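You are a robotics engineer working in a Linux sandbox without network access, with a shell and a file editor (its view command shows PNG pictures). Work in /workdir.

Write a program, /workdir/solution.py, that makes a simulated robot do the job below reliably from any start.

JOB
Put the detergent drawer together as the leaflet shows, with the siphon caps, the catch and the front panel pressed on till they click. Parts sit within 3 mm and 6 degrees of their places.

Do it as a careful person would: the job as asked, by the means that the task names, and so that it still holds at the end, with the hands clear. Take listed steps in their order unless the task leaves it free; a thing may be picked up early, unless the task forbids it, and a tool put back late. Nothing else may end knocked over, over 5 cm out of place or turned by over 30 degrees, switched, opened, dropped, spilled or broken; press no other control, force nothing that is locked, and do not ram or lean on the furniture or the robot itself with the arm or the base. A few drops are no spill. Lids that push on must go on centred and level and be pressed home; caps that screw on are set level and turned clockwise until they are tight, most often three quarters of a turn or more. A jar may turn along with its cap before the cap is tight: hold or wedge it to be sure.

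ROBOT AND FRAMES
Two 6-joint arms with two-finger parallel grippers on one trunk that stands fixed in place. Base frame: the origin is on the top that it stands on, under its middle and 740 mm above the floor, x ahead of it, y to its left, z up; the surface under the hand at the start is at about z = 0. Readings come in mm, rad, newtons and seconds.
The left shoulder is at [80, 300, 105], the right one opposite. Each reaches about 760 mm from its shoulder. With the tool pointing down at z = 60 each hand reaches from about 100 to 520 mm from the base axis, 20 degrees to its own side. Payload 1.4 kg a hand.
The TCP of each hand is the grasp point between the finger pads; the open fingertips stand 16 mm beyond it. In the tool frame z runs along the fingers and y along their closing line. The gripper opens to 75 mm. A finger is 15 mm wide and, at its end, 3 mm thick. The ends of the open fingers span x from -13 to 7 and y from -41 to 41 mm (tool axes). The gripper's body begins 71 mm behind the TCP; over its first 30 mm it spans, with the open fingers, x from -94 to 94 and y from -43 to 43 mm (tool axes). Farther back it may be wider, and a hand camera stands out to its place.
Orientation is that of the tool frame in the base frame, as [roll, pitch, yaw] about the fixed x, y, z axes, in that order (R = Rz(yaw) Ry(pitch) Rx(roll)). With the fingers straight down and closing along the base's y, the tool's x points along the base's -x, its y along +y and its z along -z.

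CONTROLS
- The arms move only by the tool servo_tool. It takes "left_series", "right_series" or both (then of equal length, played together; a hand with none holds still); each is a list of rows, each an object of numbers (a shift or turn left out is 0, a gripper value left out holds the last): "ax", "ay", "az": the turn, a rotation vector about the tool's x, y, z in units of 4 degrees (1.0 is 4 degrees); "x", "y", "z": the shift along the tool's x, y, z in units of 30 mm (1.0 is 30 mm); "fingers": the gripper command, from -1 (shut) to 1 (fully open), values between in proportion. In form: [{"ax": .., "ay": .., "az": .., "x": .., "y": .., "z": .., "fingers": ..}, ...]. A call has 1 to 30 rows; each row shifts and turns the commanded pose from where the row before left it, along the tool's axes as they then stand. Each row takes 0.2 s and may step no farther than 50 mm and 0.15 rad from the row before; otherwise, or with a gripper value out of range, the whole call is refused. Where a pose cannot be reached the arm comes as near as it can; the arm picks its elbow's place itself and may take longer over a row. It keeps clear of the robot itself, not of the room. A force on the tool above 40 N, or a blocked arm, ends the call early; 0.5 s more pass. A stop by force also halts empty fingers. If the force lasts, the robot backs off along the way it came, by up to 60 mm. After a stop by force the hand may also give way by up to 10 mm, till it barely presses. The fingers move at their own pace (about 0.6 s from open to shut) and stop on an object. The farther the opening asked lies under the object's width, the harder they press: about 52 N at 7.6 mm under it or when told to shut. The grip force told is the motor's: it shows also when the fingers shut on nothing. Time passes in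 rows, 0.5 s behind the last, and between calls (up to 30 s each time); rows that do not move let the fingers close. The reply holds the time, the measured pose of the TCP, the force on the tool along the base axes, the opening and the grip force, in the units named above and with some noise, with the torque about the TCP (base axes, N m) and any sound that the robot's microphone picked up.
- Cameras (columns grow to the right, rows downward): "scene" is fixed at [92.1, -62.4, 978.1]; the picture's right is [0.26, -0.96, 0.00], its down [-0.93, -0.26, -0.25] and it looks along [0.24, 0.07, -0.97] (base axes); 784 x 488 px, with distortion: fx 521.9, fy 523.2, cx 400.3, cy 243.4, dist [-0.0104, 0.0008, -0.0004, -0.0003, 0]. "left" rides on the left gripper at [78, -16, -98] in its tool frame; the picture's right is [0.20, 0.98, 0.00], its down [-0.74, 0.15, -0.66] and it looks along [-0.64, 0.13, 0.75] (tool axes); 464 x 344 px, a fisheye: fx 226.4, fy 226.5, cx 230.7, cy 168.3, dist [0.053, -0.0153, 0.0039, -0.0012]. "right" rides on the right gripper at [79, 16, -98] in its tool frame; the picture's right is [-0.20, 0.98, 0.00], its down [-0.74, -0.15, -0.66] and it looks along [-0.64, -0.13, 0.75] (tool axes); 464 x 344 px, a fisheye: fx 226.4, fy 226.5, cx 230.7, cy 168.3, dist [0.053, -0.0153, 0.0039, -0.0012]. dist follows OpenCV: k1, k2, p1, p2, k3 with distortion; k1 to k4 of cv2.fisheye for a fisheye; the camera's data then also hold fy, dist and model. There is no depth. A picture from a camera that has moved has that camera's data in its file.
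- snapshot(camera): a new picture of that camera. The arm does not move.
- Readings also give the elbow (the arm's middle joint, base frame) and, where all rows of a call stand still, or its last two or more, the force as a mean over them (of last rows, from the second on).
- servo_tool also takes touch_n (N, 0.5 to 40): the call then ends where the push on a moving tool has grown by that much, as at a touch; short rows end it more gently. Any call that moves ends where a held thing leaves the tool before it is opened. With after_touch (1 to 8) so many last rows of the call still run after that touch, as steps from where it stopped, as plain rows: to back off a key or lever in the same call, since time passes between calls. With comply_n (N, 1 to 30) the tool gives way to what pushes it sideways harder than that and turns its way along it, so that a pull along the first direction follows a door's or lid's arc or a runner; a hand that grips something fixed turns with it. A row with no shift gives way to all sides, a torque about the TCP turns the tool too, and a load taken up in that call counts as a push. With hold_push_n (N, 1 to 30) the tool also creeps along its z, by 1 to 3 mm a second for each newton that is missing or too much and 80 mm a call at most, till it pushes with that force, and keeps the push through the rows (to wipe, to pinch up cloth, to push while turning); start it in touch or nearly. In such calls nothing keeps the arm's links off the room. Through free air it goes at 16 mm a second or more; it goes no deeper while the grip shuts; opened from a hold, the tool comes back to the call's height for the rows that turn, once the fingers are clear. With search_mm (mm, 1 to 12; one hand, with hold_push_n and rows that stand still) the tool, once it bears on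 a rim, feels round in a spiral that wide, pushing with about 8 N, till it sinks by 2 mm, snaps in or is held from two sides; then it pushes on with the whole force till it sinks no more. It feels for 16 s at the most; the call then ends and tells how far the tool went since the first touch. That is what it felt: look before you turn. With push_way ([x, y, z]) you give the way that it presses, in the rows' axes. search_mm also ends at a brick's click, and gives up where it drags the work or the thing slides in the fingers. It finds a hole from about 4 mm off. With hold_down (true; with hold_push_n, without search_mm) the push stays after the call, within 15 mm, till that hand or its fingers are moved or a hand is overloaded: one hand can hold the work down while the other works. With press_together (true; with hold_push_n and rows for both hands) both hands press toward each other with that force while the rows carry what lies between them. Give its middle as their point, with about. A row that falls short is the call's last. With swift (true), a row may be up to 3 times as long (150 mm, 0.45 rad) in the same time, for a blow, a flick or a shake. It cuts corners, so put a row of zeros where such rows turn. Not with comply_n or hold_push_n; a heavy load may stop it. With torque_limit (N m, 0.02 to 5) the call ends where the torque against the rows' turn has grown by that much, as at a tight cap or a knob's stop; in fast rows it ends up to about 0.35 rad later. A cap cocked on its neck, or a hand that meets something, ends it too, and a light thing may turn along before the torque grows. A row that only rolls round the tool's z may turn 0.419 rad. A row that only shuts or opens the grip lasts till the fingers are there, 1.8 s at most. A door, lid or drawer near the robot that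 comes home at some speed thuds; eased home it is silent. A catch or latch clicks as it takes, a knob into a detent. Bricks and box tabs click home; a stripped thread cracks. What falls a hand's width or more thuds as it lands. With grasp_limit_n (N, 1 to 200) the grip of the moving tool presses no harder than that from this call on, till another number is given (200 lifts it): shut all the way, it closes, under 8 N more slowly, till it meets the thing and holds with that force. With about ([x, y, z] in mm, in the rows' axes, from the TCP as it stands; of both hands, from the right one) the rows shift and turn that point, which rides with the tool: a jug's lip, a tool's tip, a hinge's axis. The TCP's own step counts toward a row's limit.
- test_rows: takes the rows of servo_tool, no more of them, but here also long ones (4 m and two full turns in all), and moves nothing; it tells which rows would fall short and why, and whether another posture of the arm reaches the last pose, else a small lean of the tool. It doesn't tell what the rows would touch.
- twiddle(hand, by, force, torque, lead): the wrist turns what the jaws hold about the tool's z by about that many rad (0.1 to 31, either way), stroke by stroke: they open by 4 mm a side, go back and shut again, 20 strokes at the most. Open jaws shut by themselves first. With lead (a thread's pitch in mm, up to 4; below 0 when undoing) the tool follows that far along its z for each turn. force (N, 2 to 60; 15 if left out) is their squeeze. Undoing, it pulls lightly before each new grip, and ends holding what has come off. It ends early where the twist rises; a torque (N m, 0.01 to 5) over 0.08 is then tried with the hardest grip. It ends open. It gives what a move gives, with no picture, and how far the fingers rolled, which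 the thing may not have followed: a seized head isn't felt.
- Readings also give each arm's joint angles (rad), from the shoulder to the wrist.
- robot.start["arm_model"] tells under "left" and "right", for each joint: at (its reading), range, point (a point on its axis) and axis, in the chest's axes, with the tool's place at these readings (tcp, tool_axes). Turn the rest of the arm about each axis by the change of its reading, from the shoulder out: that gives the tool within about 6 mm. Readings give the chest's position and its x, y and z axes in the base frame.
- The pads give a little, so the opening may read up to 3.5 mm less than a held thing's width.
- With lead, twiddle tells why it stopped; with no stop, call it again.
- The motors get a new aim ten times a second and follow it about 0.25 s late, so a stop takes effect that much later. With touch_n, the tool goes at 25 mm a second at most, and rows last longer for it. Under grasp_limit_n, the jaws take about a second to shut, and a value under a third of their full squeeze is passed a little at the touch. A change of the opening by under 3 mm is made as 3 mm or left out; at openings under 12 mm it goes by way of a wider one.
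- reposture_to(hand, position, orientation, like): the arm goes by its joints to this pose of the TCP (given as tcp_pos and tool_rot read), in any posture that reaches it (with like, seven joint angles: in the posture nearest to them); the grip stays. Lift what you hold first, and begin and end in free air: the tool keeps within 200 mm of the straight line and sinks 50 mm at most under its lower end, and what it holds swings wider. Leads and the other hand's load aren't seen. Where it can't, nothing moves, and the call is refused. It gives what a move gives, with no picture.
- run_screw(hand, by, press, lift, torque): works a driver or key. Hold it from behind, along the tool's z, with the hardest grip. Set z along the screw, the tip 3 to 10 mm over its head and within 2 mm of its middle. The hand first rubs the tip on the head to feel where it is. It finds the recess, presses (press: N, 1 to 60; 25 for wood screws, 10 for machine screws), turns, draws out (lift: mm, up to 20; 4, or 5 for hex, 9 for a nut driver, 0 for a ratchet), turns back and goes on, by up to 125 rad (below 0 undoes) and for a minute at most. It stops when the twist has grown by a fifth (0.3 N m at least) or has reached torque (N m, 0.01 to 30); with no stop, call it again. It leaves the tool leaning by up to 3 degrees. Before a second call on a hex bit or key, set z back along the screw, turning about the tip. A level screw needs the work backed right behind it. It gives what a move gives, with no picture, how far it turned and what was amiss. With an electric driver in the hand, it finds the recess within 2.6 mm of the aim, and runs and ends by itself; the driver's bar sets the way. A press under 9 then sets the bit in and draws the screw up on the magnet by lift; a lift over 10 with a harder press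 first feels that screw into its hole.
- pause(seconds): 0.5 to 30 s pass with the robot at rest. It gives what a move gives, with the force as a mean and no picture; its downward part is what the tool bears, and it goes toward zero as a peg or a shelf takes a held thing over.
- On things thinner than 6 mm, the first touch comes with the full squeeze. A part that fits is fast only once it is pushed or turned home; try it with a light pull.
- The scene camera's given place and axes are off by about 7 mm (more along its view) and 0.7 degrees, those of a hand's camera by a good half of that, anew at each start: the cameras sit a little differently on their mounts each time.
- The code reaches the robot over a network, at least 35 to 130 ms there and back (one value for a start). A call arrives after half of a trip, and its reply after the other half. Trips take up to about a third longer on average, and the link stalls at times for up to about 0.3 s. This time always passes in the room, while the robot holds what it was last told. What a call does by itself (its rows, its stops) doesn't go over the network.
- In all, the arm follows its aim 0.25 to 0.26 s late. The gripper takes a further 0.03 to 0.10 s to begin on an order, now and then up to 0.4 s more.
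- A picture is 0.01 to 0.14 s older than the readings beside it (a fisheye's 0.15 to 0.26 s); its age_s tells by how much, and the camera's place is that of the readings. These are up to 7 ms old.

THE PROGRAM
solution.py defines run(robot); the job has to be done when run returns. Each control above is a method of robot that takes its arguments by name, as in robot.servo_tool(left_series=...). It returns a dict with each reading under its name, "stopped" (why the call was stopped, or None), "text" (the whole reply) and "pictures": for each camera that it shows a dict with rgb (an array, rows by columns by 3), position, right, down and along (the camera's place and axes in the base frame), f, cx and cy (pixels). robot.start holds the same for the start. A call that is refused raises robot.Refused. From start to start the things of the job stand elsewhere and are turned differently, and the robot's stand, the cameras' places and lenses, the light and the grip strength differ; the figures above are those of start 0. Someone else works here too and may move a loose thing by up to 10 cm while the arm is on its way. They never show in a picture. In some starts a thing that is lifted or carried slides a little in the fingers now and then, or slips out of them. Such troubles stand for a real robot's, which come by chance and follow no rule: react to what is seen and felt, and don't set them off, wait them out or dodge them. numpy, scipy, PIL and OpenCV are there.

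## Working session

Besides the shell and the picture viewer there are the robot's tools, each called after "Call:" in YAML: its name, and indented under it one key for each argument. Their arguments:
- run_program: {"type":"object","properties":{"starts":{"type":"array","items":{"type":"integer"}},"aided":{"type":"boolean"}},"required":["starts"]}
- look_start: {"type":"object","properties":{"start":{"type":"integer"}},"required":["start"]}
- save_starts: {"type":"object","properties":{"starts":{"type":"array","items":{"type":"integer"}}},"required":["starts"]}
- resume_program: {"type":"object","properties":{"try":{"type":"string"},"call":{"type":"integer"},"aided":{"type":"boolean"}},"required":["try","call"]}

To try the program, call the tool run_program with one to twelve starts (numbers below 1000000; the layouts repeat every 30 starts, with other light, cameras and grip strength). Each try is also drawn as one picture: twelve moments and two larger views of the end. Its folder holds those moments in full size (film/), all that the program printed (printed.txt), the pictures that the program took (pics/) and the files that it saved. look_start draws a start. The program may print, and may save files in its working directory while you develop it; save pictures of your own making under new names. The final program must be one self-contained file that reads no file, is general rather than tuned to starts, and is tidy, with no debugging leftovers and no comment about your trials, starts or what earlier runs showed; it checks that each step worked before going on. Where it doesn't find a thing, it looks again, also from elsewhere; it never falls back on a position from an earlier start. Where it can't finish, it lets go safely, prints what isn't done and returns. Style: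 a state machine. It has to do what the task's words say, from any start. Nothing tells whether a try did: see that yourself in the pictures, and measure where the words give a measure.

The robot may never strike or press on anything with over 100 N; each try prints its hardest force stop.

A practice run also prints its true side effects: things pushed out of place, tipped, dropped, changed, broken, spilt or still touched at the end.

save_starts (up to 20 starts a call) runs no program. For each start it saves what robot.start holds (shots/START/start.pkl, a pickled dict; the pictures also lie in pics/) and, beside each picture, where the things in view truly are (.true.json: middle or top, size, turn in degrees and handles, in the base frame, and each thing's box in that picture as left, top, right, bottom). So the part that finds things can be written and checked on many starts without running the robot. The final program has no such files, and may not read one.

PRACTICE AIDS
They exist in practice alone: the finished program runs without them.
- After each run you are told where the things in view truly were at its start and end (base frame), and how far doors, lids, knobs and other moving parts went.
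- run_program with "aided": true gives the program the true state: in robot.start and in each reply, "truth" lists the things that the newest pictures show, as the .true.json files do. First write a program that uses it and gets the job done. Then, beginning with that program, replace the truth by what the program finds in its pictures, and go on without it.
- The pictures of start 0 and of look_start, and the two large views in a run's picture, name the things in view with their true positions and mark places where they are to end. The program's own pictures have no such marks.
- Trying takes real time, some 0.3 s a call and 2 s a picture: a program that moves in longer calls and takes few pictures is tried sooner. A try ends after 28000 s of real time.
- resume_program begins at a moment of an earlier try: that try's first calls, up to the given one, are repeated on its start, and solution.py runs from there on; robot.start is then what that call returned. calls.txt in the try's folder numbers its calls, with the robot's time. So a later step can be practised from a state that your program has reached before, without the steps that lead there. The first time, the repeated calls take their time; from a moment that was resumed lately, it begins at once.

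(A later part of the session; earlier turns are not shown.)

View /workdir/view/m0.png

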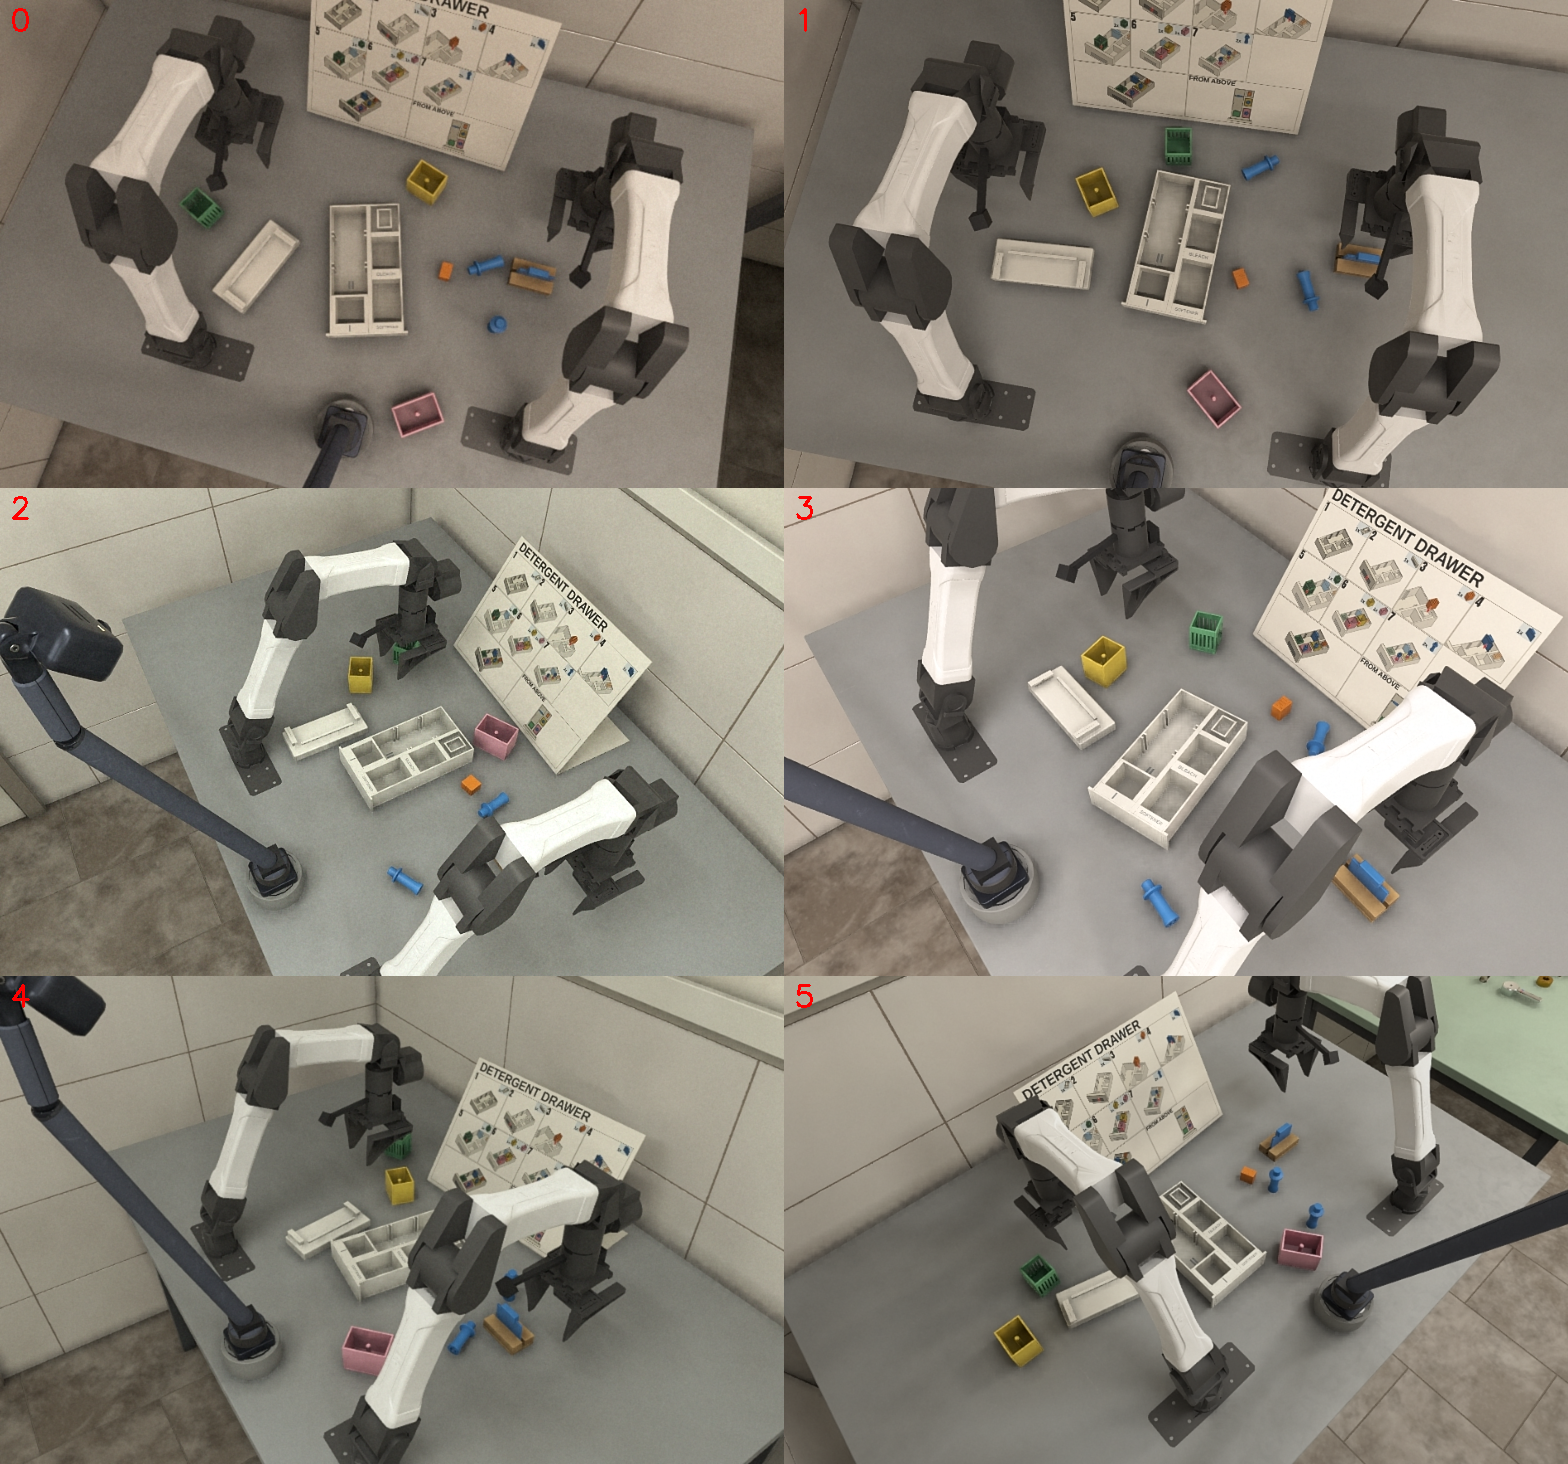

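View /workdir/view/m1.png

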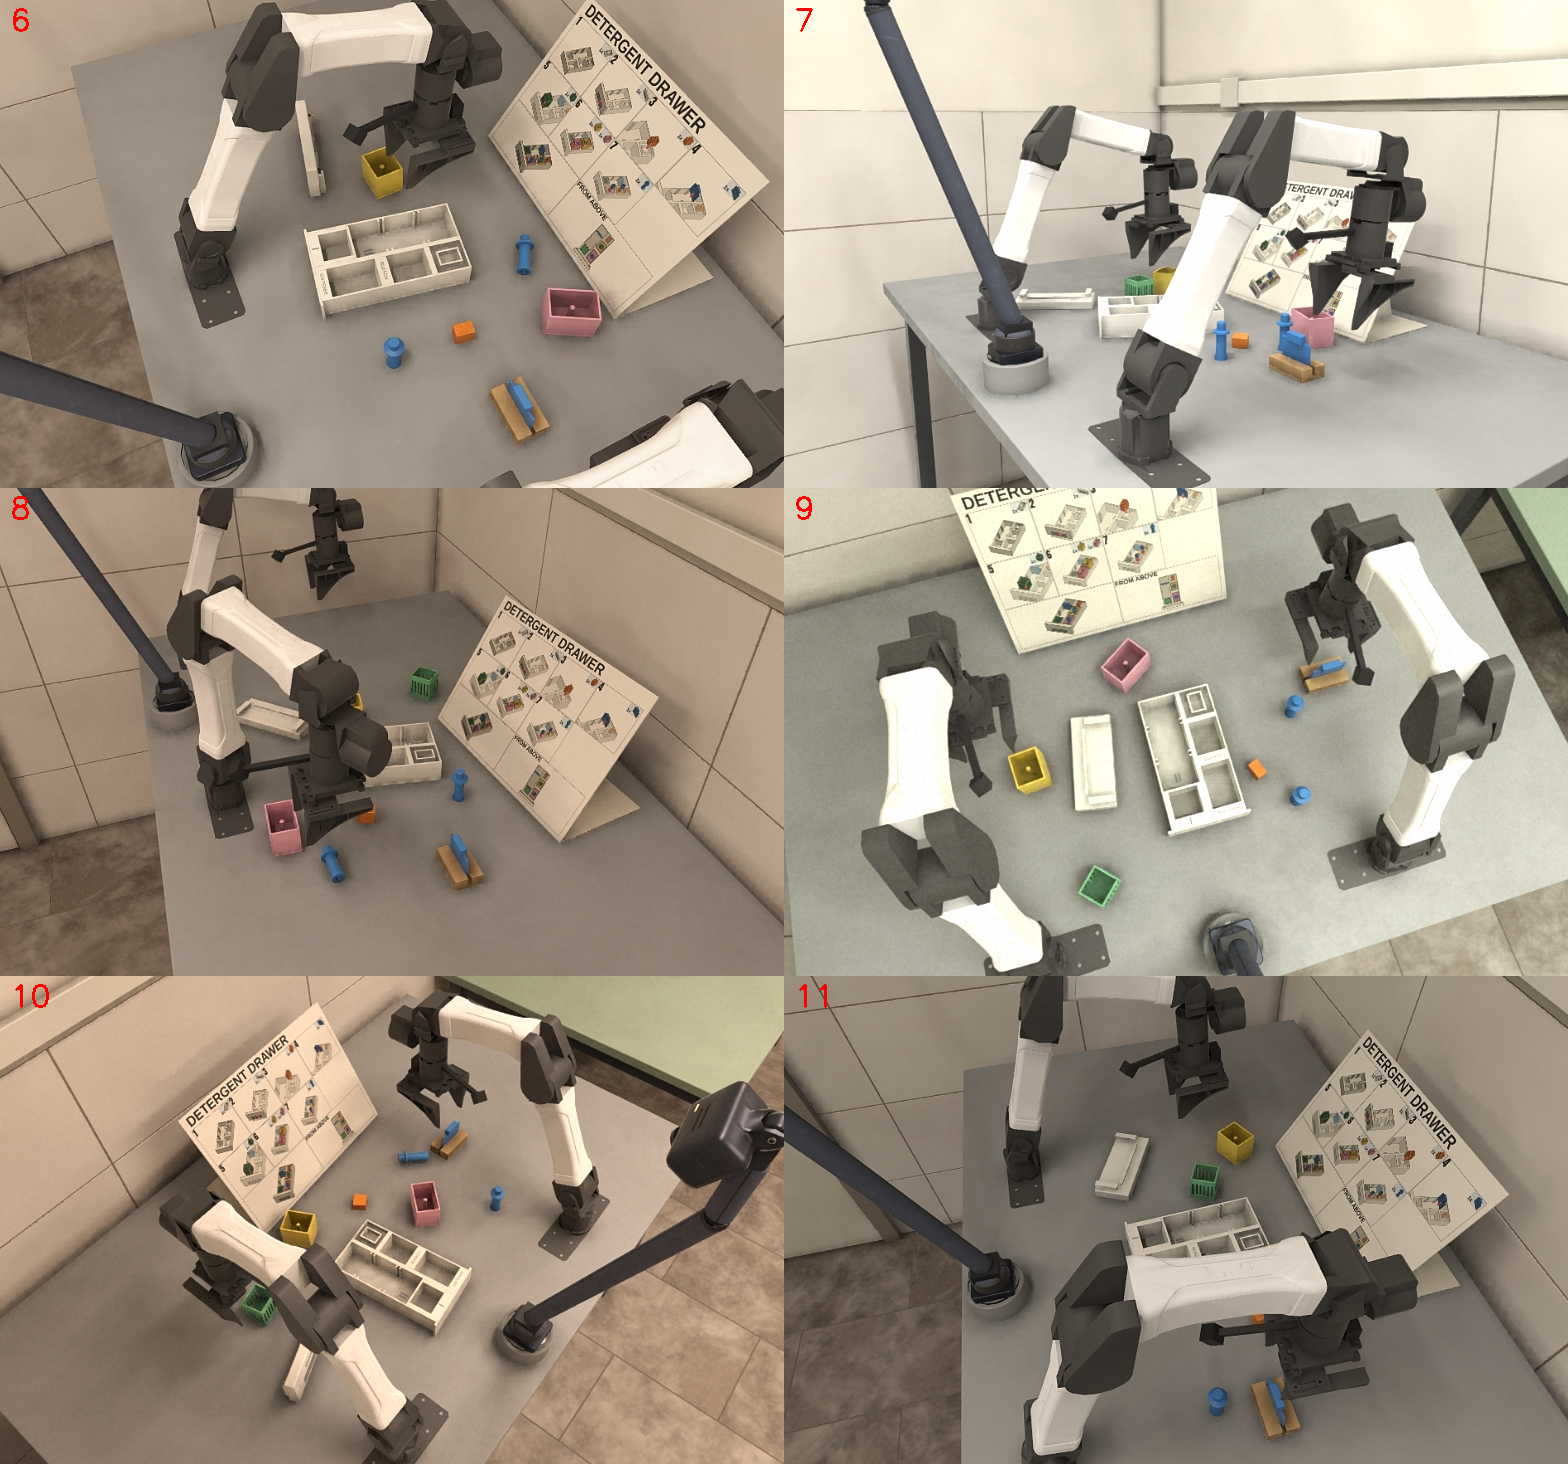

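View /workdir/view/m2.png

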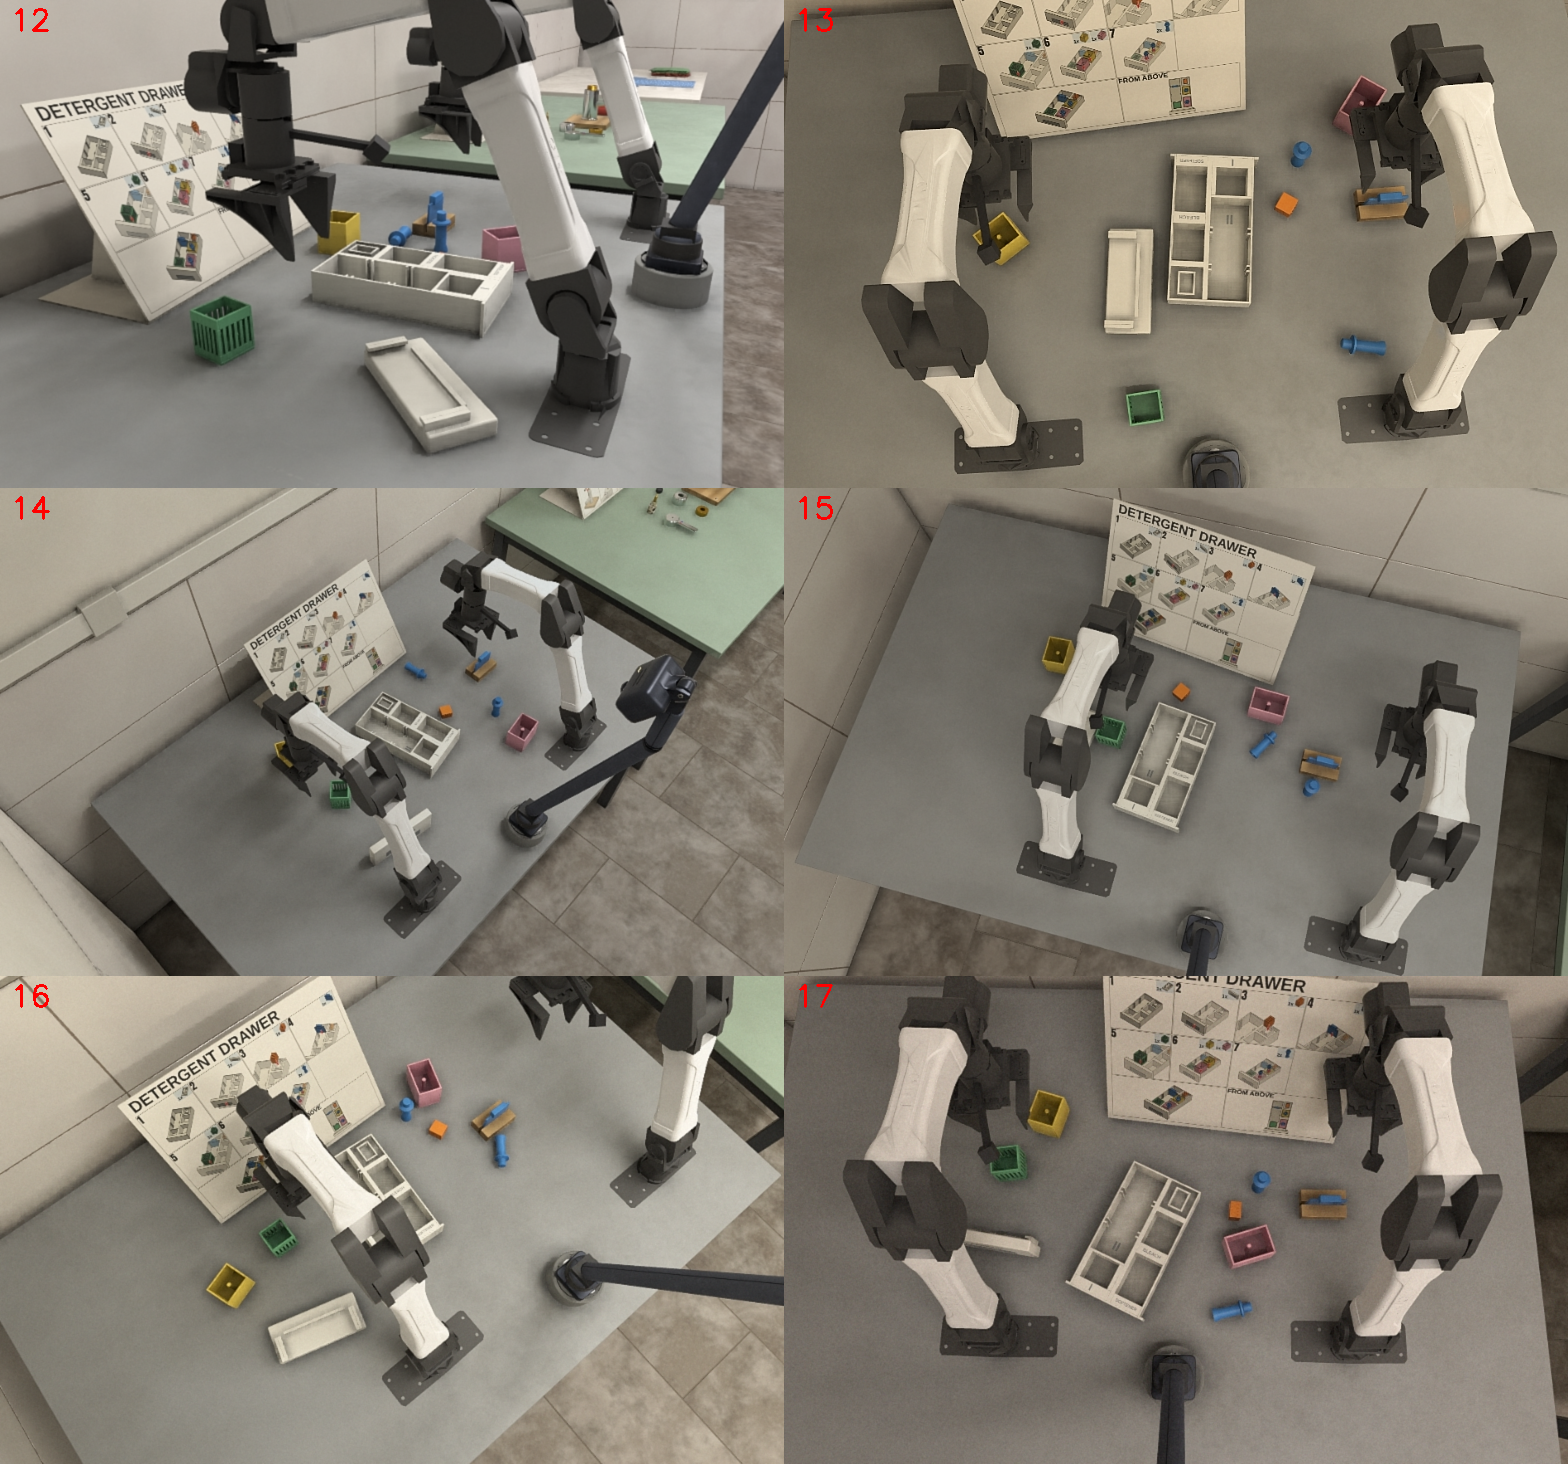

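```bash
cd /workdir; python3 -c "
import pickle
for s in range(30):
    d=pickle.load(open(f'shots/{s}/start.pkl','rb'))
    p=d['pictures']['scene']
    print(s,p['position'],p['along'].round(2),p['f'],p['rgb'].shape,d['pictures']['left']['f'],d['pictures']['left']['rgb'].shape,d['left_tcp_pos'],d['right_tcp_pos'],d['chest position'])
"
```

```text
0 [ 92.1 -62.4 978.1] [ 0.24  0.07 -0.97] 521.9 (488, 784, 3) 226.4 (344, 464, 3) [396.8, 295.0, 117.3] [396.9, -294.0, 125.1] [0.1, 0.1, 104.9]
1 [178.4 -44.1 993.6] [ 0.21  0.04 -0.98] 573.8 (488, 784, 3) 226.4 (344, 464, 3) [397.8, 294.0, 108.6] [397.3, -293.9, 124.6] [0.0, 0.2, 104.9]
2 [ -53.  -565.2 1117. ] [ 0.29  0.53 -0.79] 653.2 (488, 784, 3) 226.4 (344, 464, 3) [398.0, 294.6, 117.6] [398.1, -294.0, 124.5] [0.1, -0.2, 105.2]
3 [  -5.3 -426.9  824.2] [ 0.38  0.49 -0.79] 611.4 (488, 784, 3) 226.4 (344, 464, 3) [396.9, 294.1, 120.8] [397.1, -294.8, 125.9] [0.0, -0.1, 105.0]
4 [-180.1 -758.3  918.6] [ 0.43  0.64 -0.64] 653.2 (488, 784, 3) 226.4 (344, 464, 3) [398.2, 293.6, 116.8] [397.8, -294.2, 124.9] [0.1, 0.1, 104.9]
5 [-95.2 470.  901.8] [ 0.4  -0.36 -0.84] 506.2 (488, 784, 3) 226.4 (344, 464, 3) [398.2, 293.6, 117.0] [397.9, -294.9, 125.2] [-0.1, -0.1, 105.0]
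6 [ 114.9 -335.1  912. ] [ 0.24  0.51 -0.83] 653.2 (488, 784, 3) 226.4 (344, 464, 3) [398.1, 294.0, 111.3] [397.3, -294.9, 125.1] [-0.1, -0.1, 105.2]
7 [-317.9 -961.2  411.2] [ 0.54  0.82 -0.19] 653.2 (488, 784, 3) 226.4 (344, 464, 3) [396.8, 294.7, 107.4] [397.2, -294.5, 124.5] [0.0, -0.1, 105.2]
8 [   44.4 -1264.9   840.3] [ 0.27  0.76 -0.6 ] 653.2 (488, 784, 3) 226.4 (344, 464, 3) [397.4, 294.1, 117.2] [158.7, -538.5, 125.4] [0.0, -0.0, 105.0]
9 [ 95.   57.5 961.4] [ 0.28 -0.09 -0.96] 542.2 (488, 784, 3) 226.4 (344, 464, 3) [396.9, 293.9, 117.2] [397.3, -294.5, 124.8] [-0.1, -0.1, 105.0]
10 [-147.2  555.6 1147.7] [ 0.36 -0.44 -0.82] 653.2 (488, 784, 3) 226.4 (344, 464, 3) [398.0, 293.7, 117.3] [397.0, -294.8, 124.9] [0.1, 0.3, 105.0]
11 [ 210.6 -550.8  825.6] [ 0.16  0.6  -0.79] 531.5 (488, 784, 3) 226.4 (344, 464, 3) [395.2, 293.6, 124.7] [396.0, -295.1, 128.7] [0.0, -0.0, 105.1]
12 [-16.4 896.2 373.8] [ 0.4  -0.84 -0.35] 643.2 (488, 784, 3) 226.4 (344, 464, 3) [397.1, 294.2, 117.6] [397.7, -294.8, 125.0] [-0.0, 0.0, 104.9]
13 [ 123.1   32.2 1058.4] [ 0.22 -0.02 -0.97] 653.2 (488, 784, 3) 226.4 (344, 464, 3) [396.9, 293.9, 115.9] [397.9, -294.1, 124.4] [-0.1, 0.0, 105.0]
14 [-273.3  719.8 1457. ] [ 0.39 -0.41 -0.82] 653.2 (488, 784, 3) 226.4 (344, 464, 3) [397.8, 293.9, 117.3] [398.1, -294.2, 125.2] [-0.0, 0.1, 105.1]
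15 [  -6.4   29.5 1362.4] [ 0.29  0.07 -0.95] 653.2 (488, 784, 3) 226.4 (344, 464, 3) [398.0, 293.7, 116.6] [398.1, -295.2, 124.4] [0.2, 0.0, 105.2]
16 [  65.5  374.9 1010.1] [ 0.24 -0.2  -0.95] 528.7 (488, 784, 3) 226.4 (344, 464, 3) [397.6, 294.2, 116.9] [397.7, -296.0, 125.0] [-0.0, 0.0, 104.9]
17 [  45.3  -13.4 1006.9] [ 0.22  0.   -0.98] 568.3 (488, 784, 3) 226.4 (344, 464, 3) [397.0, 293.4, 117.1] [397.6, -294.5, 124.7] [0.2, 0.1, 105.1]
18 [-207.8 -826.9  853.4] [ 0.43  0.66 -0.61] 653.2 (488, 784, 3) 226.4 (344, 464, 3) [398.0, 294.3, 118.2] [398.0, -293.4, 124.5] [0.0, 0.0, 105.0]
19 [-440.9 -756.8 1335.5] [ 0.49  0.47 -0.74] 653.2 (488, 784, 3) 226.4 (344, 464, 3) [397.8, 293.9, 111.6] [398.1, -294.2, 124.9] [0.0, 0.1, 104.9]
20 [  19.5 -339.6  899.8] [ 0.38  0.44 -0.81] 604.2 (488, 784, 3) 226.4 (344, 464, 3) [397.3, 294.0, 117.2] [398.3, -294.3, 124.8] [0.0, 0.1, 104.9]
21 [-341.2  725.2 1408. ] [ 0.42 -0.45 -0.79] 653.2 (488, 784, 3) 226.4 (344, 464, 3) [397.9, 294.1, 117.2] [397.2, -294.8, 125.2] [-0.1, 0.1, 104.9]
22 [-303.  -376.5  641.9] [ 0.67  0.48 -0.57] 653.2 (488, 784, 3) 226.4 (344, 464, 3) [398.0, 293.7, 116.1] [398.0, -294.3, 124.8] [0.0, 0.1, 104.9]
23 [-186.5  575.1 1117.6] [ 0.4  -0.47 -0.79] 653.2 (488, 784, 3) 226.4 (344, 464, 3) [397.8, 294.4, 125.8] [397.3, -294.8, 120.4] [-0.0, -0.1, 105.1]
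24 [ 66.5 102.7 977.8] [ 0.33 -0.13 -0.93] 578.5 (488, 784, 3) 226.4 (344, 464, 3) [398.1, 293.8, 121.5] [396.6, -294.6, 126.7] [-0.0, 0.0, 104.9]
25 [-232.3  670.6  911.3] [ 0.49 -0.56 -0.66] 653.2 (488, 784, 3) 226.4 (344, 464, 3) [398.1, 294.4, 117.9] [397.0, -294.4, 125.0] [-0.1, 0.3, 105.1]
26 [-180.7 -515.1  684.8] [ 0.47  0.64 -0.61] 653.2 (488, 784, 3) 226.4 (344, 464, 3) [399.1, 294.2, 125.0] [397.2, -294.7, 124.7] [0.2, 0.0, 105.0]
27 [  97.6  -23.8 1013.6] [ 0.25  0.02 -0.97] 653.2 (488, 784, 3) 226.4 (344, 464, 3) [398.5, 294.6, 126.1] [398.8, -294.1, 126.9] [-0.0, 0.1, 105.0]
28 [150.6 -85.8 988.2] [ 0.22  0.13 -0.97] 527.8 (488, 784, 3) 226.4 (344, 464, 3) [398.0, 294.0, 116.8] [397.9, -294.7, 125.3] [-0.0, 0.0, 105.1]
29 [-402.9  703.5 1413.5] [ 0.43 -0.44 -0.79] 653.2 (488, 784, 3) 226.4 (344, 464, 3) [397.2, 294.4, 117.1] [397.7, -294.7, 124.6] [0.1, -0.0, 104.9]
```

```bash
cd /workdir; cat > dev/xlib.py <<'E'
import numpy as np, cv2, pickle, time, os, sys
from scipy.spatial.transform import Rotation as Rot
def rpy(v): return Rot.from_euler('xyz',v).as_matrix()
def rv(v): return Rot.from_rotvec(v).as_matrix()
def logR(R): return Rot.from_matrix(R).as_rotvec()
def unit(v): v=np.asarray(v,float); return v/np.linalg.norm(v)
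def down(yaw=0.0): return rv([0,0,yaw])@np.diag([-1.,1,-1])
class X:
    def __init__(s,robot):
        s.r=robot; s.last=robot.start; s.log=[]
        s.cmd={h:s.pose(h) for h in('left','right')}
    def pose(s,h): return np.array(s.last[h+'_tcp_pos'],float),rpy(s.last[h+'_tool_rot'])
    def rows(s,p0,R0,p1,R1,step=40,astep=0.14,n=None):
        w=logR(R0.T@R1); n=n or max(1,int(np.ceil(max(np.linalg.norm(p1-p0)/step,np.linalg.norm(w)/astep))))
        out=[]
        for i in range(n):
            R=R0@rv(w*i/n); d=R.T@(p1-p0)/n/30; a=np.degrees(w)/n/4
            out.append(dict(x=d[0],y=d[1],z=d[2],ax=a[0],ay=a[1],az=a[2]))
        return [{k:float(v) for k,v in r.items()} for r in out]
    def servo(s,h,rows,**k):
        for i in range(0,len(rows),30):
            t=time.time()
            s.last=s.r.servo_tool(**{h+'_series':rows[i:i+30]},**k)
            s.log.append(s.last)
        return s.last
    def go(s,h,p,R,rel='meas',**k):
        p0,R0=s.pose(h) if rel=='meas' else s.cmd[h]
        p=np.array(p,float)
        s.servo(h,s.rows(p0,R0,p,R),**k); s.cmd[h]=(p,R)
        q,Q=s.pose(h)
        print('go',h,p.round(1),'err',(q-p).round(1),np.degrees(logR(Q@R.T)).round(1),s.last['stopped'],s.last[h+'_contact_force'],'t',s.last['time_s'],list(s.last['pictures']))
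    def snap(s,c):
        r=s.r.snapshot(camera=c); s.log.append(r); return r
    def save(s): pickle.dump(s.log,open('log.pkl','wb'))
E
cat > dev/x1.py <<'E'
def run(robot):
    x=X(robot)
    print(os.getcwd(),sys.version,os.cpu_count(),[m for m in dir(robot) if not m.startswith('_')])
    print(robot.start.keys())
    print(robot.start.get('truth'))
    h='right'
    r=x.servo(h,[{'x':0}]); print(r['text']); print(r.keys())
    x.servo(h,[{'x':0}]); print(x.pose(h)[0])
    x.go(h,[350,-294,220],down(),'cmd')
    x.go(h,[250,-150,250],down(),'cmd')
    r=x.snap(h); print(r['text']); print(r.keys())
    tilt=down()
    tilt=rv([0,-0.35,0])@down()
    for y in (-230,-130,-30,70):
        for z,xx in((170,430),(80,385)):
            x.go(h,[xx-20,y,z+40],tilt,'cmd')
            x.snap(h)
    x.go(h,[300,-100,250],tilt,'cmd')
    x.snap(h)
    x.snap('scene')
    x.save()
E
cat dev/xlib.py dev/x1.py > solution.py
```

```text
(no output)
```

Call:
run_program:
  starts: [17]
  aided: true

```text
start 17: the program ran to its end; ended at 17 s after 24 calls; force stops 0; side effects: none; picture: runs/004_start17/film.png
truly, at the start (base frame, mm): detergent drawer middle [227.0, 69.0, 23.0], turned -115.0 degrees; softener cup middle [217.0, -124.0, 28.0], turned 18.0 degrees; bleach cup middle [453.0, 237.0, 28.0], turned -106.0 degrees; tablet basket middle [358.0, 301.0, 28.0], turned -81.0 degrees; liquid gate middle [298.0, -260.0, 37.0], turned -90.0 degrees; siphon cap middle [109.0, -98.0, 14.0], turned 104.0 degrees; siphon cap middle [333.0, -146.0, 34.0], turned -79.0 degrees; release catch middle [284.0, -102.0, 14.0], turned -94.0 degrees; drawer front panel middle [222.0, 325.0, 36.0], turned -98.0 degrees; detergent drawer leaflet middle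 [534.0, -86.0, 133.0], turned -96.0 degrees
truly, at the end (base frame, mm): detergent drawer middle [227.0, 69.0, 23.0], turned -115.0 degrees; softener cup middle [217.0, -124.0, 28.0], turned 18.0 degrees; bleach cup middle [453.0, 237.0, 28.0], turned -106.0 degrees; tablet basket middle [358.0, 301.0, 28.0], turned -81.0 degrees; liquid gate middle [298.0, -260.0, 37.0], turned -90.0 degrees; siphon cap middle [109.0, -98.0, 14.0], turned 104.0 degrees; siphon cap middle [333.0, -146.0, 34.0], turned -79.0 degrees; release catch middle [284.0, -102.0, 14.0], turned -94.0 degrees; drawer front panel middle [222.0, 325.0, 36.0], turned -98.0 degrees; detergent drawer leaflet middle [542.0, -77.0, 133.0], turned -95.0 degrees
97.0, 293.1, 117.1]
left_tool_rot: [-3.13, -0.005, -3.141]
left_contact_force: [0.6, -0.1, 0.0]
left_mean force: [0.1, -0.18, -0.05]
left_moment: [0.0, 0.03, 0.03]
left_gripper_width: 74.9
left_finger_force: 0.1
left_joint angles: [0.012, 0.431, 0.0, 1.332, 1.384, 1.559, 0.012]
left_elbow: [190.0, 298.1, 344.8]
right_tcp_pos: [397.6, -294.2, 124.7]
right_tool_rot: [3.129, -0.01, 3.137]
right_contact_force: [0.1, 0.1, -0.3]
right_mean force: [-0.24, -0.23, 0.19]
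right_moment: [0.03, 0.06, 0.0]
right_gripper_width: 74.9
right_finger_force: 0.0
right_joint angles: [0.009, 0.442, 0.0, 1.286, 1.424, 1.559, 0.014]
right_elbow: [193.1, -298.8, 343.8]
right joints allow a turn about the tool's z of: [2.094, -2.094]
chest position: [0.2, 0.1, 105.1]
chest axes: [[1.0, 0.0, 0.0], [0.0, 1.0, 0.0], [0.0, 0.0, 1.0]]
dict_keys(['stopped', 'text', 'time_s', 'left_tcp_pos', 'left_tool_rot', 'left_contact_force', 'left_mean force', 'left_moment', 'left_gripper_width', 'left_finger_force', 'left_joint angles', 'left_elbow', 'right_tcp_pos', 'right_tool_rot', 'right_contact_force', 'right_mean force', 'right_moment', 'right_gripper_width', 'right_finger_force', 'right_joint angles', 'right_elbow', "right joints allow a turn about the tool's z of", 'chest position', 'chest axes', 'truth', 'pictures'])
[ 397.6 -294.2  124.7]
go right [ 350. -294.  220.] err [ 29.6  -0.1 -67.9] [ 0.6  1.  -0.2] None [-1.7, -0.6, -2.6] t 3.0 []
go right [ 250. -150.  250.] err [ 72.5 -58.6 -76.5] [0.7 0.  0.7] None [6.4, 0.5, 3.4] t 4.3 []
taken
dict_keys(['stopped', 'text', 'taken', 'truth', 'pictures'])
go right [ 410. -230.  210.] err [ 57.7 -58.7 -75.3] [ 0.6  1.3 -0.9] None [-4.8, 0.8, -2.8] t 6.2 []
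go right [ 365. -230.  120.] err [ 57.4 -59.7 -77.7] [ 0.7  3.5 -0.7] None [3.4, 0.6, 0.6] t 7.4 []
go right [ 410. -130.  210.] err [ 74.3 -61.4 -65.7] [ 1.9 -3.3  1.2] None [-6.4, -2.3, -2.6] t 8.8 []
go right [ 365. -130.  120.] err [ 56.9 -65.8 -79.7] [-0.2  4.1  0.4] None [5.5, 2.1, 0.3] t 10.0 []
go right [410. -30. 210.] err [ 77.1 -58.  -64.2] [ 2.8 -3.4  1. ] None [-5.8, -3.5, -1.9] t 11.4 []
go right [365. -30. 120.] err [ 57.7 -68.6 -82.3] [-1.2  4.1  0.5] None [6.4, 2.5, -0.3] t 12.7 []
go right [410.  70. 210.] err [ 65.6 -72.5 -77.6] [ 3.  -2.5  0.6] None [-3.2, -2.3, -0.5] t 14.1 []
go right [365.  70. 120.] err [ 51.4 -84.7 -97.2] [-1.8  3.8  0.5] None [7.2, 5.6, -1.3] t 15.3 []
go right [ 300. -100.  250.] err [ 70.5 -74.  -85.1] [ 1.  -2.4 -1.9] None [4.1, 2.6, 3.8] t 17.1 []
```

```bash
cd /workdir/runs/004_start17; ls . pics | head -70; cat calls.txt; head -c 2500 printed.txt
```

```text
.:
calls.txt
film
film.png
log.pkl
pics
printed.txt
solution.py

pics:
000_left.json
000_left.png
000_right.json
000_right.png
000_scene.json
000_scene.png
005_right.json
005_right.png
008_right.json
008_right.png
010_right.json
010_right.png
012_right.json
012_right.png
014_right.json
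014_right.png
017_right.json
017_right.png
019_right.json
019_right.png
021_right.json
021_right.png
023_right.json
023_right.png
026_right.json
026_right.png
027_scene.json
027_scene.png
1 1.3 s servo_tool
2 2.0 s servo_tool
3 3.0 s servo_tool
4 4.3 s servo_tool
5 4.4 s snapshot
6 6.2 s servo_tool
7 6.2 s snapshot
8 7.4 s servo_tool
9 7.4 s snapshot
10 8.8 s servo_tool
11 8.8 s snapshot
12 10.0 s servo_tool
13 10.1 s snapshot
14 11.4 s servo_tool
15 11.5 s snapshot
16 12.7 s servo_tool
17 12.7 s snapshot
18 14.1 s servo_tool
19 14.2 s snapshot
20 15.3 s servo_tool
21 15.4 s snapshot
22 17.1 s servo_tool
23 17.2 s snapshot
24 17.3 s snapshot
/workdir/runs/004_start17 3.13.15 (main, Aug  5 2026, 12:25:43) [GCC 15.3.0] 2 ['Refused', 'start']
dict_keys(['stopped', 'text', 'time_s', 'left_tcp_pos', 'left_tool_rot', 'left_contact_force', 'left_moment', 'left_gripper_width', 'left_finger_force', 'left_joint angles', 'left_elbow', 'right_tcp_pos', 'right_tool_rot', 'right_contact_force', 'right_moment', 'right_gripper_width', 'right_finger_force', 'right_joint angles', 'right_elbow', 'chest position', 'chest axes', 'truth', 'pictures', 'arm_model'])
[{'name': 'detergent drawer', 'centre': [227.0, 69.0, 23.0], 'size': [144.0, 240.0, 46.0], 'yaw': -115.0, 'tilt': 0, 'foot_top_z': [0.0, 46.0]}, {'name': 'softener cup', 'centre': [217.0, -124.0, 28.0], 'size': [50.0, 76.0, 56.0], 'yaw': 18.0, 'tilt': 0, 'foot_top_z': [0.0, 56.0]}, {'name': 'bleach cup', 'centre': [453.0, 237.0, 28.0], 'size': [50.0, 60.0, 56.0], 'yaw': -106.0, 'tilt': 0, 'foot_top_z': [0.0, 56.0]}, {'name': 'tablet basket', 'centre': [358.0, 301.0, 28.0], 'size': [50.0, 46.0, 56.0], 'yaw': -81.0, 'tilt': 0, 'foot_top_z': [0.0, 56.0]}, {'name': 'liquid gate', 'centre': [298.0, -260.0, 37.0], 'size': [64.0, 12.0, 62.0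], 'yaw': -90.0, 'tilt': 3, 'foot_top_z': [6.0, 68.0]}, {'name': 'siphon cap', 'centre': [109.0, -98.0, 14.0], 'size': [30.0, 30.0, 67.0], 'yaw': 104.0, 'tilt': 86, 'foot_top_z': [-3.0, 31.0]}, {'name': 'siphon cap', 'centre': [333.0, -146.0, 34.0], 'size': [30.0, 30.0, 67.0], 'yaw': -79.0, 'tilt': 0, 'foot_top_z': [0.0, 67.0]}, {'name': 'release catch', 'centre': [284.0, -102.0, 14.0], 'size': [20.0, 30.0, 28.0], 'yaw': -94.0, 'tilt': 0, 'foot_top_z': [0.0, 28.0]}, {'name': 'drawer front panel', 'centre': [222.0, 325.0, 36.0], 'size': [170.0, 29.0, 72.0], 'yaw': -98.0, 'tilt': 0, 'foot_top_z': [0.0, 72.0]}, {'name': 'detergent drawer leaflet', 'centre': [534.0, -86.0, 133.0], 'size': [420.0, 193.0, 265.0], 'yaw': -96.0, 'tilt': 0, 'foot_top_z': [0.0, 265.0]}]
time_s: 1.3
left_tcp_pos: [397.0, 293.1, 117.1]
left_tool_rot: [-3.13, -0.005, -3.141]
left_contact_force: [0.6, -0.1, 0.0]
left_mean force: [0.1, -0.18, -0.05]
left_moment: [0.0, 0.03, 0.03]
left_gripper_width: 74.9
left_finger_force: 0.1
left_joint angles: [0.012, 0.431, 0.0, 1.332, 1.384, 1.559, 0.012]
left_elbow: [190.0, 298.1, 344.8]
right_tcp_pos: [397.6, -294.2, 124.7]
right_tool_rot: [3.129, -0.01, 3.137]
right_contact_force: [0.1, 0.1, -0.3]
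right_mean force: [-0.24, -0.23, 0.19]
right_moment: [0.03, 0.06, 0.0]
right_gripper_width: 74.9
right_finger_force: 0.0
r
```

View /workdir/runs/004_start17/film.png

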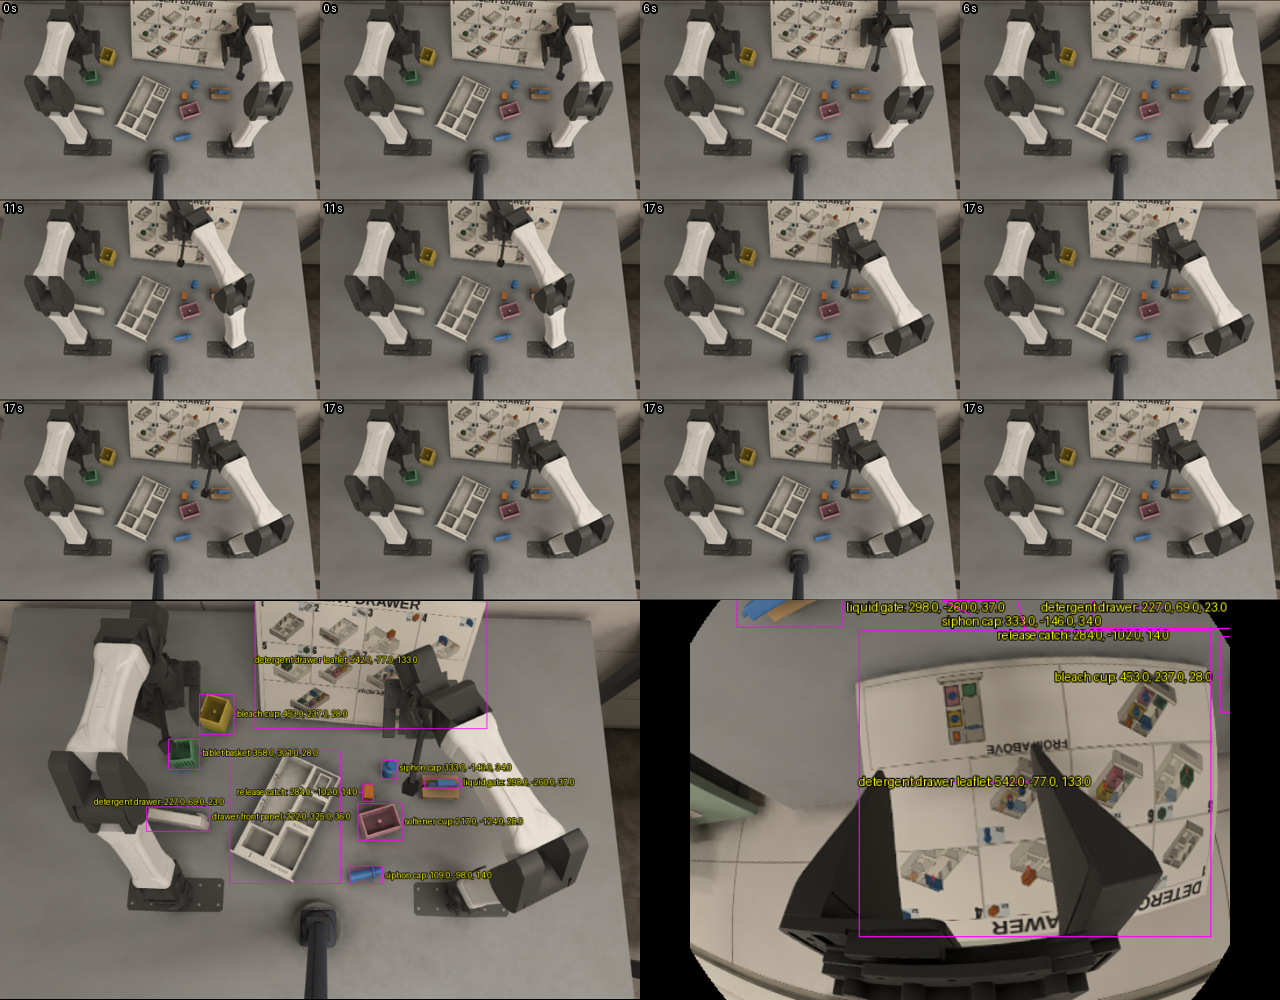

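```bash
cd /workdir/runs/004_start17; python3 -c "
import pickle
L=pickle.load(open('log.pkl','rb'))
for r in L[2:8]:
    print([l for l in r['text'].split('\n') if not l.startswith(('left','chest'))]); print()
print(L[4]['truth'][:2])
print({k:v for k,v in L[4]['pictures']['right'].items() if k!='rgb'})
"
cd /workdir; python3 -c "
import pickle,numpy as np
for s in (0,1,8,17):
    d=pickle.load(open(f'shots/{s}/start.pkl','rb'))
    for h in ('left','right'):
        m=d['arm_model'][h]; print(s,h,m['at'],m['range'][0],m['point'],m['tcp'])
"
```

```text
['time_s: 3.0', 'right_tcp_pos: [379.6, -294.1, 152.1]', 'right_tool_rot: [3.131, -0.018, 3.138]', 'right_contact_force: [-1.7, -0.6, -2.6]', 'right_moment: [-0.02, -0.09, 0.03]', 'right_gripper_width: 74.9', 'right_finger_force: 0.2', 'right_joint angles: [0.01, 0.384, 0.0, 1.26, 1.515, 1.56, 0.014]', 'right_elbow: [178.9, -298.9, 350.1]', 'right hand out of reach, approached as far as the arm can: row 2 (row 2: joint 4 at its end (1 is at the shoulder); short by 30.0 mm and 0.0 rad)', "right joints allow a turn about the tool's z of: [2.094, -2.094]"]

['time_s: 4.3', 'right_tcp_pos: [322.5, -208.6, 173.5]', 'right_tool_rot: [3.129, 0.0, -3.13]', 'right_contact_force: [6.4, 0.5, 3.4]', 'right_moment: [0.08, 0.0, 0.06]', 'right_gripper_width: 74.9', 'right_finger_force: 0.0', 'right_joint angles: [0.284, 0.199, 0.0, 1.414, 1.525, 1.559, 0.272]', 'right_elbow: [129.0, -279.8, 364.0]', 'right hand out of reach, approached as far as the arm can: row 4 (row 4: joint 4 at its end (1 is at the shoulder); short by 37.0 mm and 0.0 rad)', "right joints allow a turn about the tool's z of: [1.745, -2.443]"]

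['taken']

['time_s: 6.2', 'right_tcp_pos: [467.7, -288.7, 134.7]', 'right_tool_rot: [3.131, 0.327, 3.123]', 'right_contact_force: [-4.8, 0.8, -2.8]', 'right_moment: [0.02, 0.04, -0.06]', 'right_gripper_width: 74.9', 'right_finger_force: 0.1', 'right_joint angles: [0.024, 0.396, 0.0, 1.306, 1.115, 1.574, 0.04]', 'right_elbow: [182.1, -297.1, 349.0]', "right joints allow a turn about the tool's z of: [2.094, -2.094]"]

['taken']

['time_s: 7.4', 'right_tcp_pos: [422.4, -289.7, 42.3]', 'right_tool_rot: [3.13, 0.289, 3.126]', 'right_contact_force: [3.4, 0.6, 0.6]', 'right_moment: [0.05, -0.09, -0.03]', 'right_gripper_width: 74.9', 'right_finger_force: 0.0', 'right_joint angles: [0.023, 0.286, 0.0, 1.819, 0.747, 1.569, 0.037]', 'right_elbow: [154.9, -297.9, 358.0]', "right joints allow a turn about the tool's z of: [2.094, -2.094]"]

[{'name': 'detergent drawer', 'centre': [227.0, 69.0, 23.0], 'size': [144.0, 240.0, 46.0], 'yaw': -115.0, 'tilt': 0, 'foot_top_z': [0.0, 46.0]}, {'name': 'softener cup', 'centre': [217.0, -124.0, 28.0], 'size': [50.0, 76.0, 56.0], 'yaw': 18.0, 'tilt': 0, 'foot_top_z': [0.0, 56.0]}]
{'position': array([ 244.1, -194.5,  271.9]), 'right': array([0.191 , 0.9815, 0.0136]), 'down': array([ 0.74 , -0.153,  0.655]), 'along': array([ 0.645 , -0.115 , -0.7554]), 'f': 226.4, 'cx': 230.7, 'cy': 168.3, 'fy': 226.5, 'dist': array([ 0.053 , -0.0153,  0.0039, -0.0012]), 'model': 'fisheye', 'age_s': 0.237}
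0 left [0.00855, 0.43145, 0.0, 1.33064, 1.38544, 1.5612, 0.01449] [-2.58309, 3.01942] [[60.0, 300.0, -40.9], [80.0, 299.8, 0.0], [80.0, 299.8, 0.0], [190.4, 298.9, 239.9], [442.3, 296.7, 252.2], [481.4, 296.4, 178.0], [441.7, 296.4, 142.9]] [396.9, 294.9, 12.2]
0 right [0.00838, 0.44104, 0.0, 1.28631, 1.42646, 1.55718, 0.01588] [-2.58309, 3.01942] [[60.0, -300.0, -40.9], [80.0, -299.8, 0.0], [80.0, -299.8, 0.0], [192.7, -298.9, 238.8], [444.0, -296.7, 259.8], [482.6, -296.4, 185.3], [442.7, -296.3, 150.5]] [397.1, -294.2, 20.1]
1 left [0.00908, 0.43284, 0.0, 1.36328, 1.35019, 1.55614, 0.01449] [-2.58309, 3.01942] [[60.0, 300.0, -40.9], [80.0, 299.8, 0.0], [80.0, 299.8, 0.0], [190.7, 298.8, 239.7], [442.9, 296.5, 243.4], [482.1, 296.2, 169.3], [442.4, 296.0, 134.1]] [397.8, 293.9, 3.4]
1 right [0.00942, 0.44192, 0.0, 1.28735, 1.42506, 1.55806, 0.01571] [-2.58309, 3.01942] [[60.0, -300.0, -40.9], [80.0, -299.8, 0.0], [80.0, -299.8, 0.0], [192.9, -298.7, 238.7], [444.3, -296.4, 259.3], [482.8, -296.0, 184.8], [442.9, -296.0, 150.0]] [397.2, -294.0, 19.6]
8 left [0.01047, 0.43145, 0.0, 1.32889, 1.3844, 1.55998, 0.01326] [-2.58309, 3.01942] [[60.0, 300.0, -40.9], [80.0, 299.8, 0.0], [80.0, 299.8, 0.0], [190.4, 298.6, 239.8], [442.3, 295.9, 252.6], [481.6, 295.6, 178.5], [442.0, 295.6, 143.3]] [397.5, 294.0, 12.4]
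8 right [-1.02713, 0.03421, 0.0, 1.79263, 1.32697, 1.58092, -1.01613] [-2.58309, 3.01942] [[60.0, -300.0, -40.9], [70.4, -317.1, 0.0], [70.4, -317.1, 0.0], [75.0, -324.8, 263.9], [205.5, -540.6, 259.9], [225.5, -573.7, 185.4], [204.5, -539.7, 150.6]] [158.5, -538.6, 20.3]
17 left [0.01152, 0.43092, 0.0, 1.33116, 1.38405, 1.55875, 0.01169] [-2.58309, 3.01942] [[60.0, 300.0, -40.9], [80.0, 299.7, 0.0], [80.0, 299.7, 0.0], [190.3, 298.5, 239.9], [442.2, 295.6, 252.2], [481.3, 295.1, 178.0], [441.7, 295.2, 142.9]] [397.1, 293.6, 12.1]
17 right [0.0082, 0.44157, 0.0, 1.28683, 1.42401, 1.55928, 0.01449] [-2.58309, 3.01942] [[60.0, -300.0, -40.9], [80.0, -299.8, 0.0], [80.0, -299.8, 0.0], [192.8, -298.9, 238.7], [444.2, -296.8, 259.5], [482.9, -296.5, 185.1], [443.0, -296.4, 150.2]] [397.6, -294.7, 19.7]
```

```bash
cd /workdir; python3 -c "
import cv2,numpy as np
f=['008','010','012','014','017','019','021','023','026']
ims=[cv2.imread(f'runs/004_start17/pics/{n}_right.png')[::-1,::-1] for n in f]
cv2.imwrite('view/a.png',np.vstack([np.hstack(ims[i:i+3]) for i in (0,3,6)]))
"
```

```text
(no output)
```

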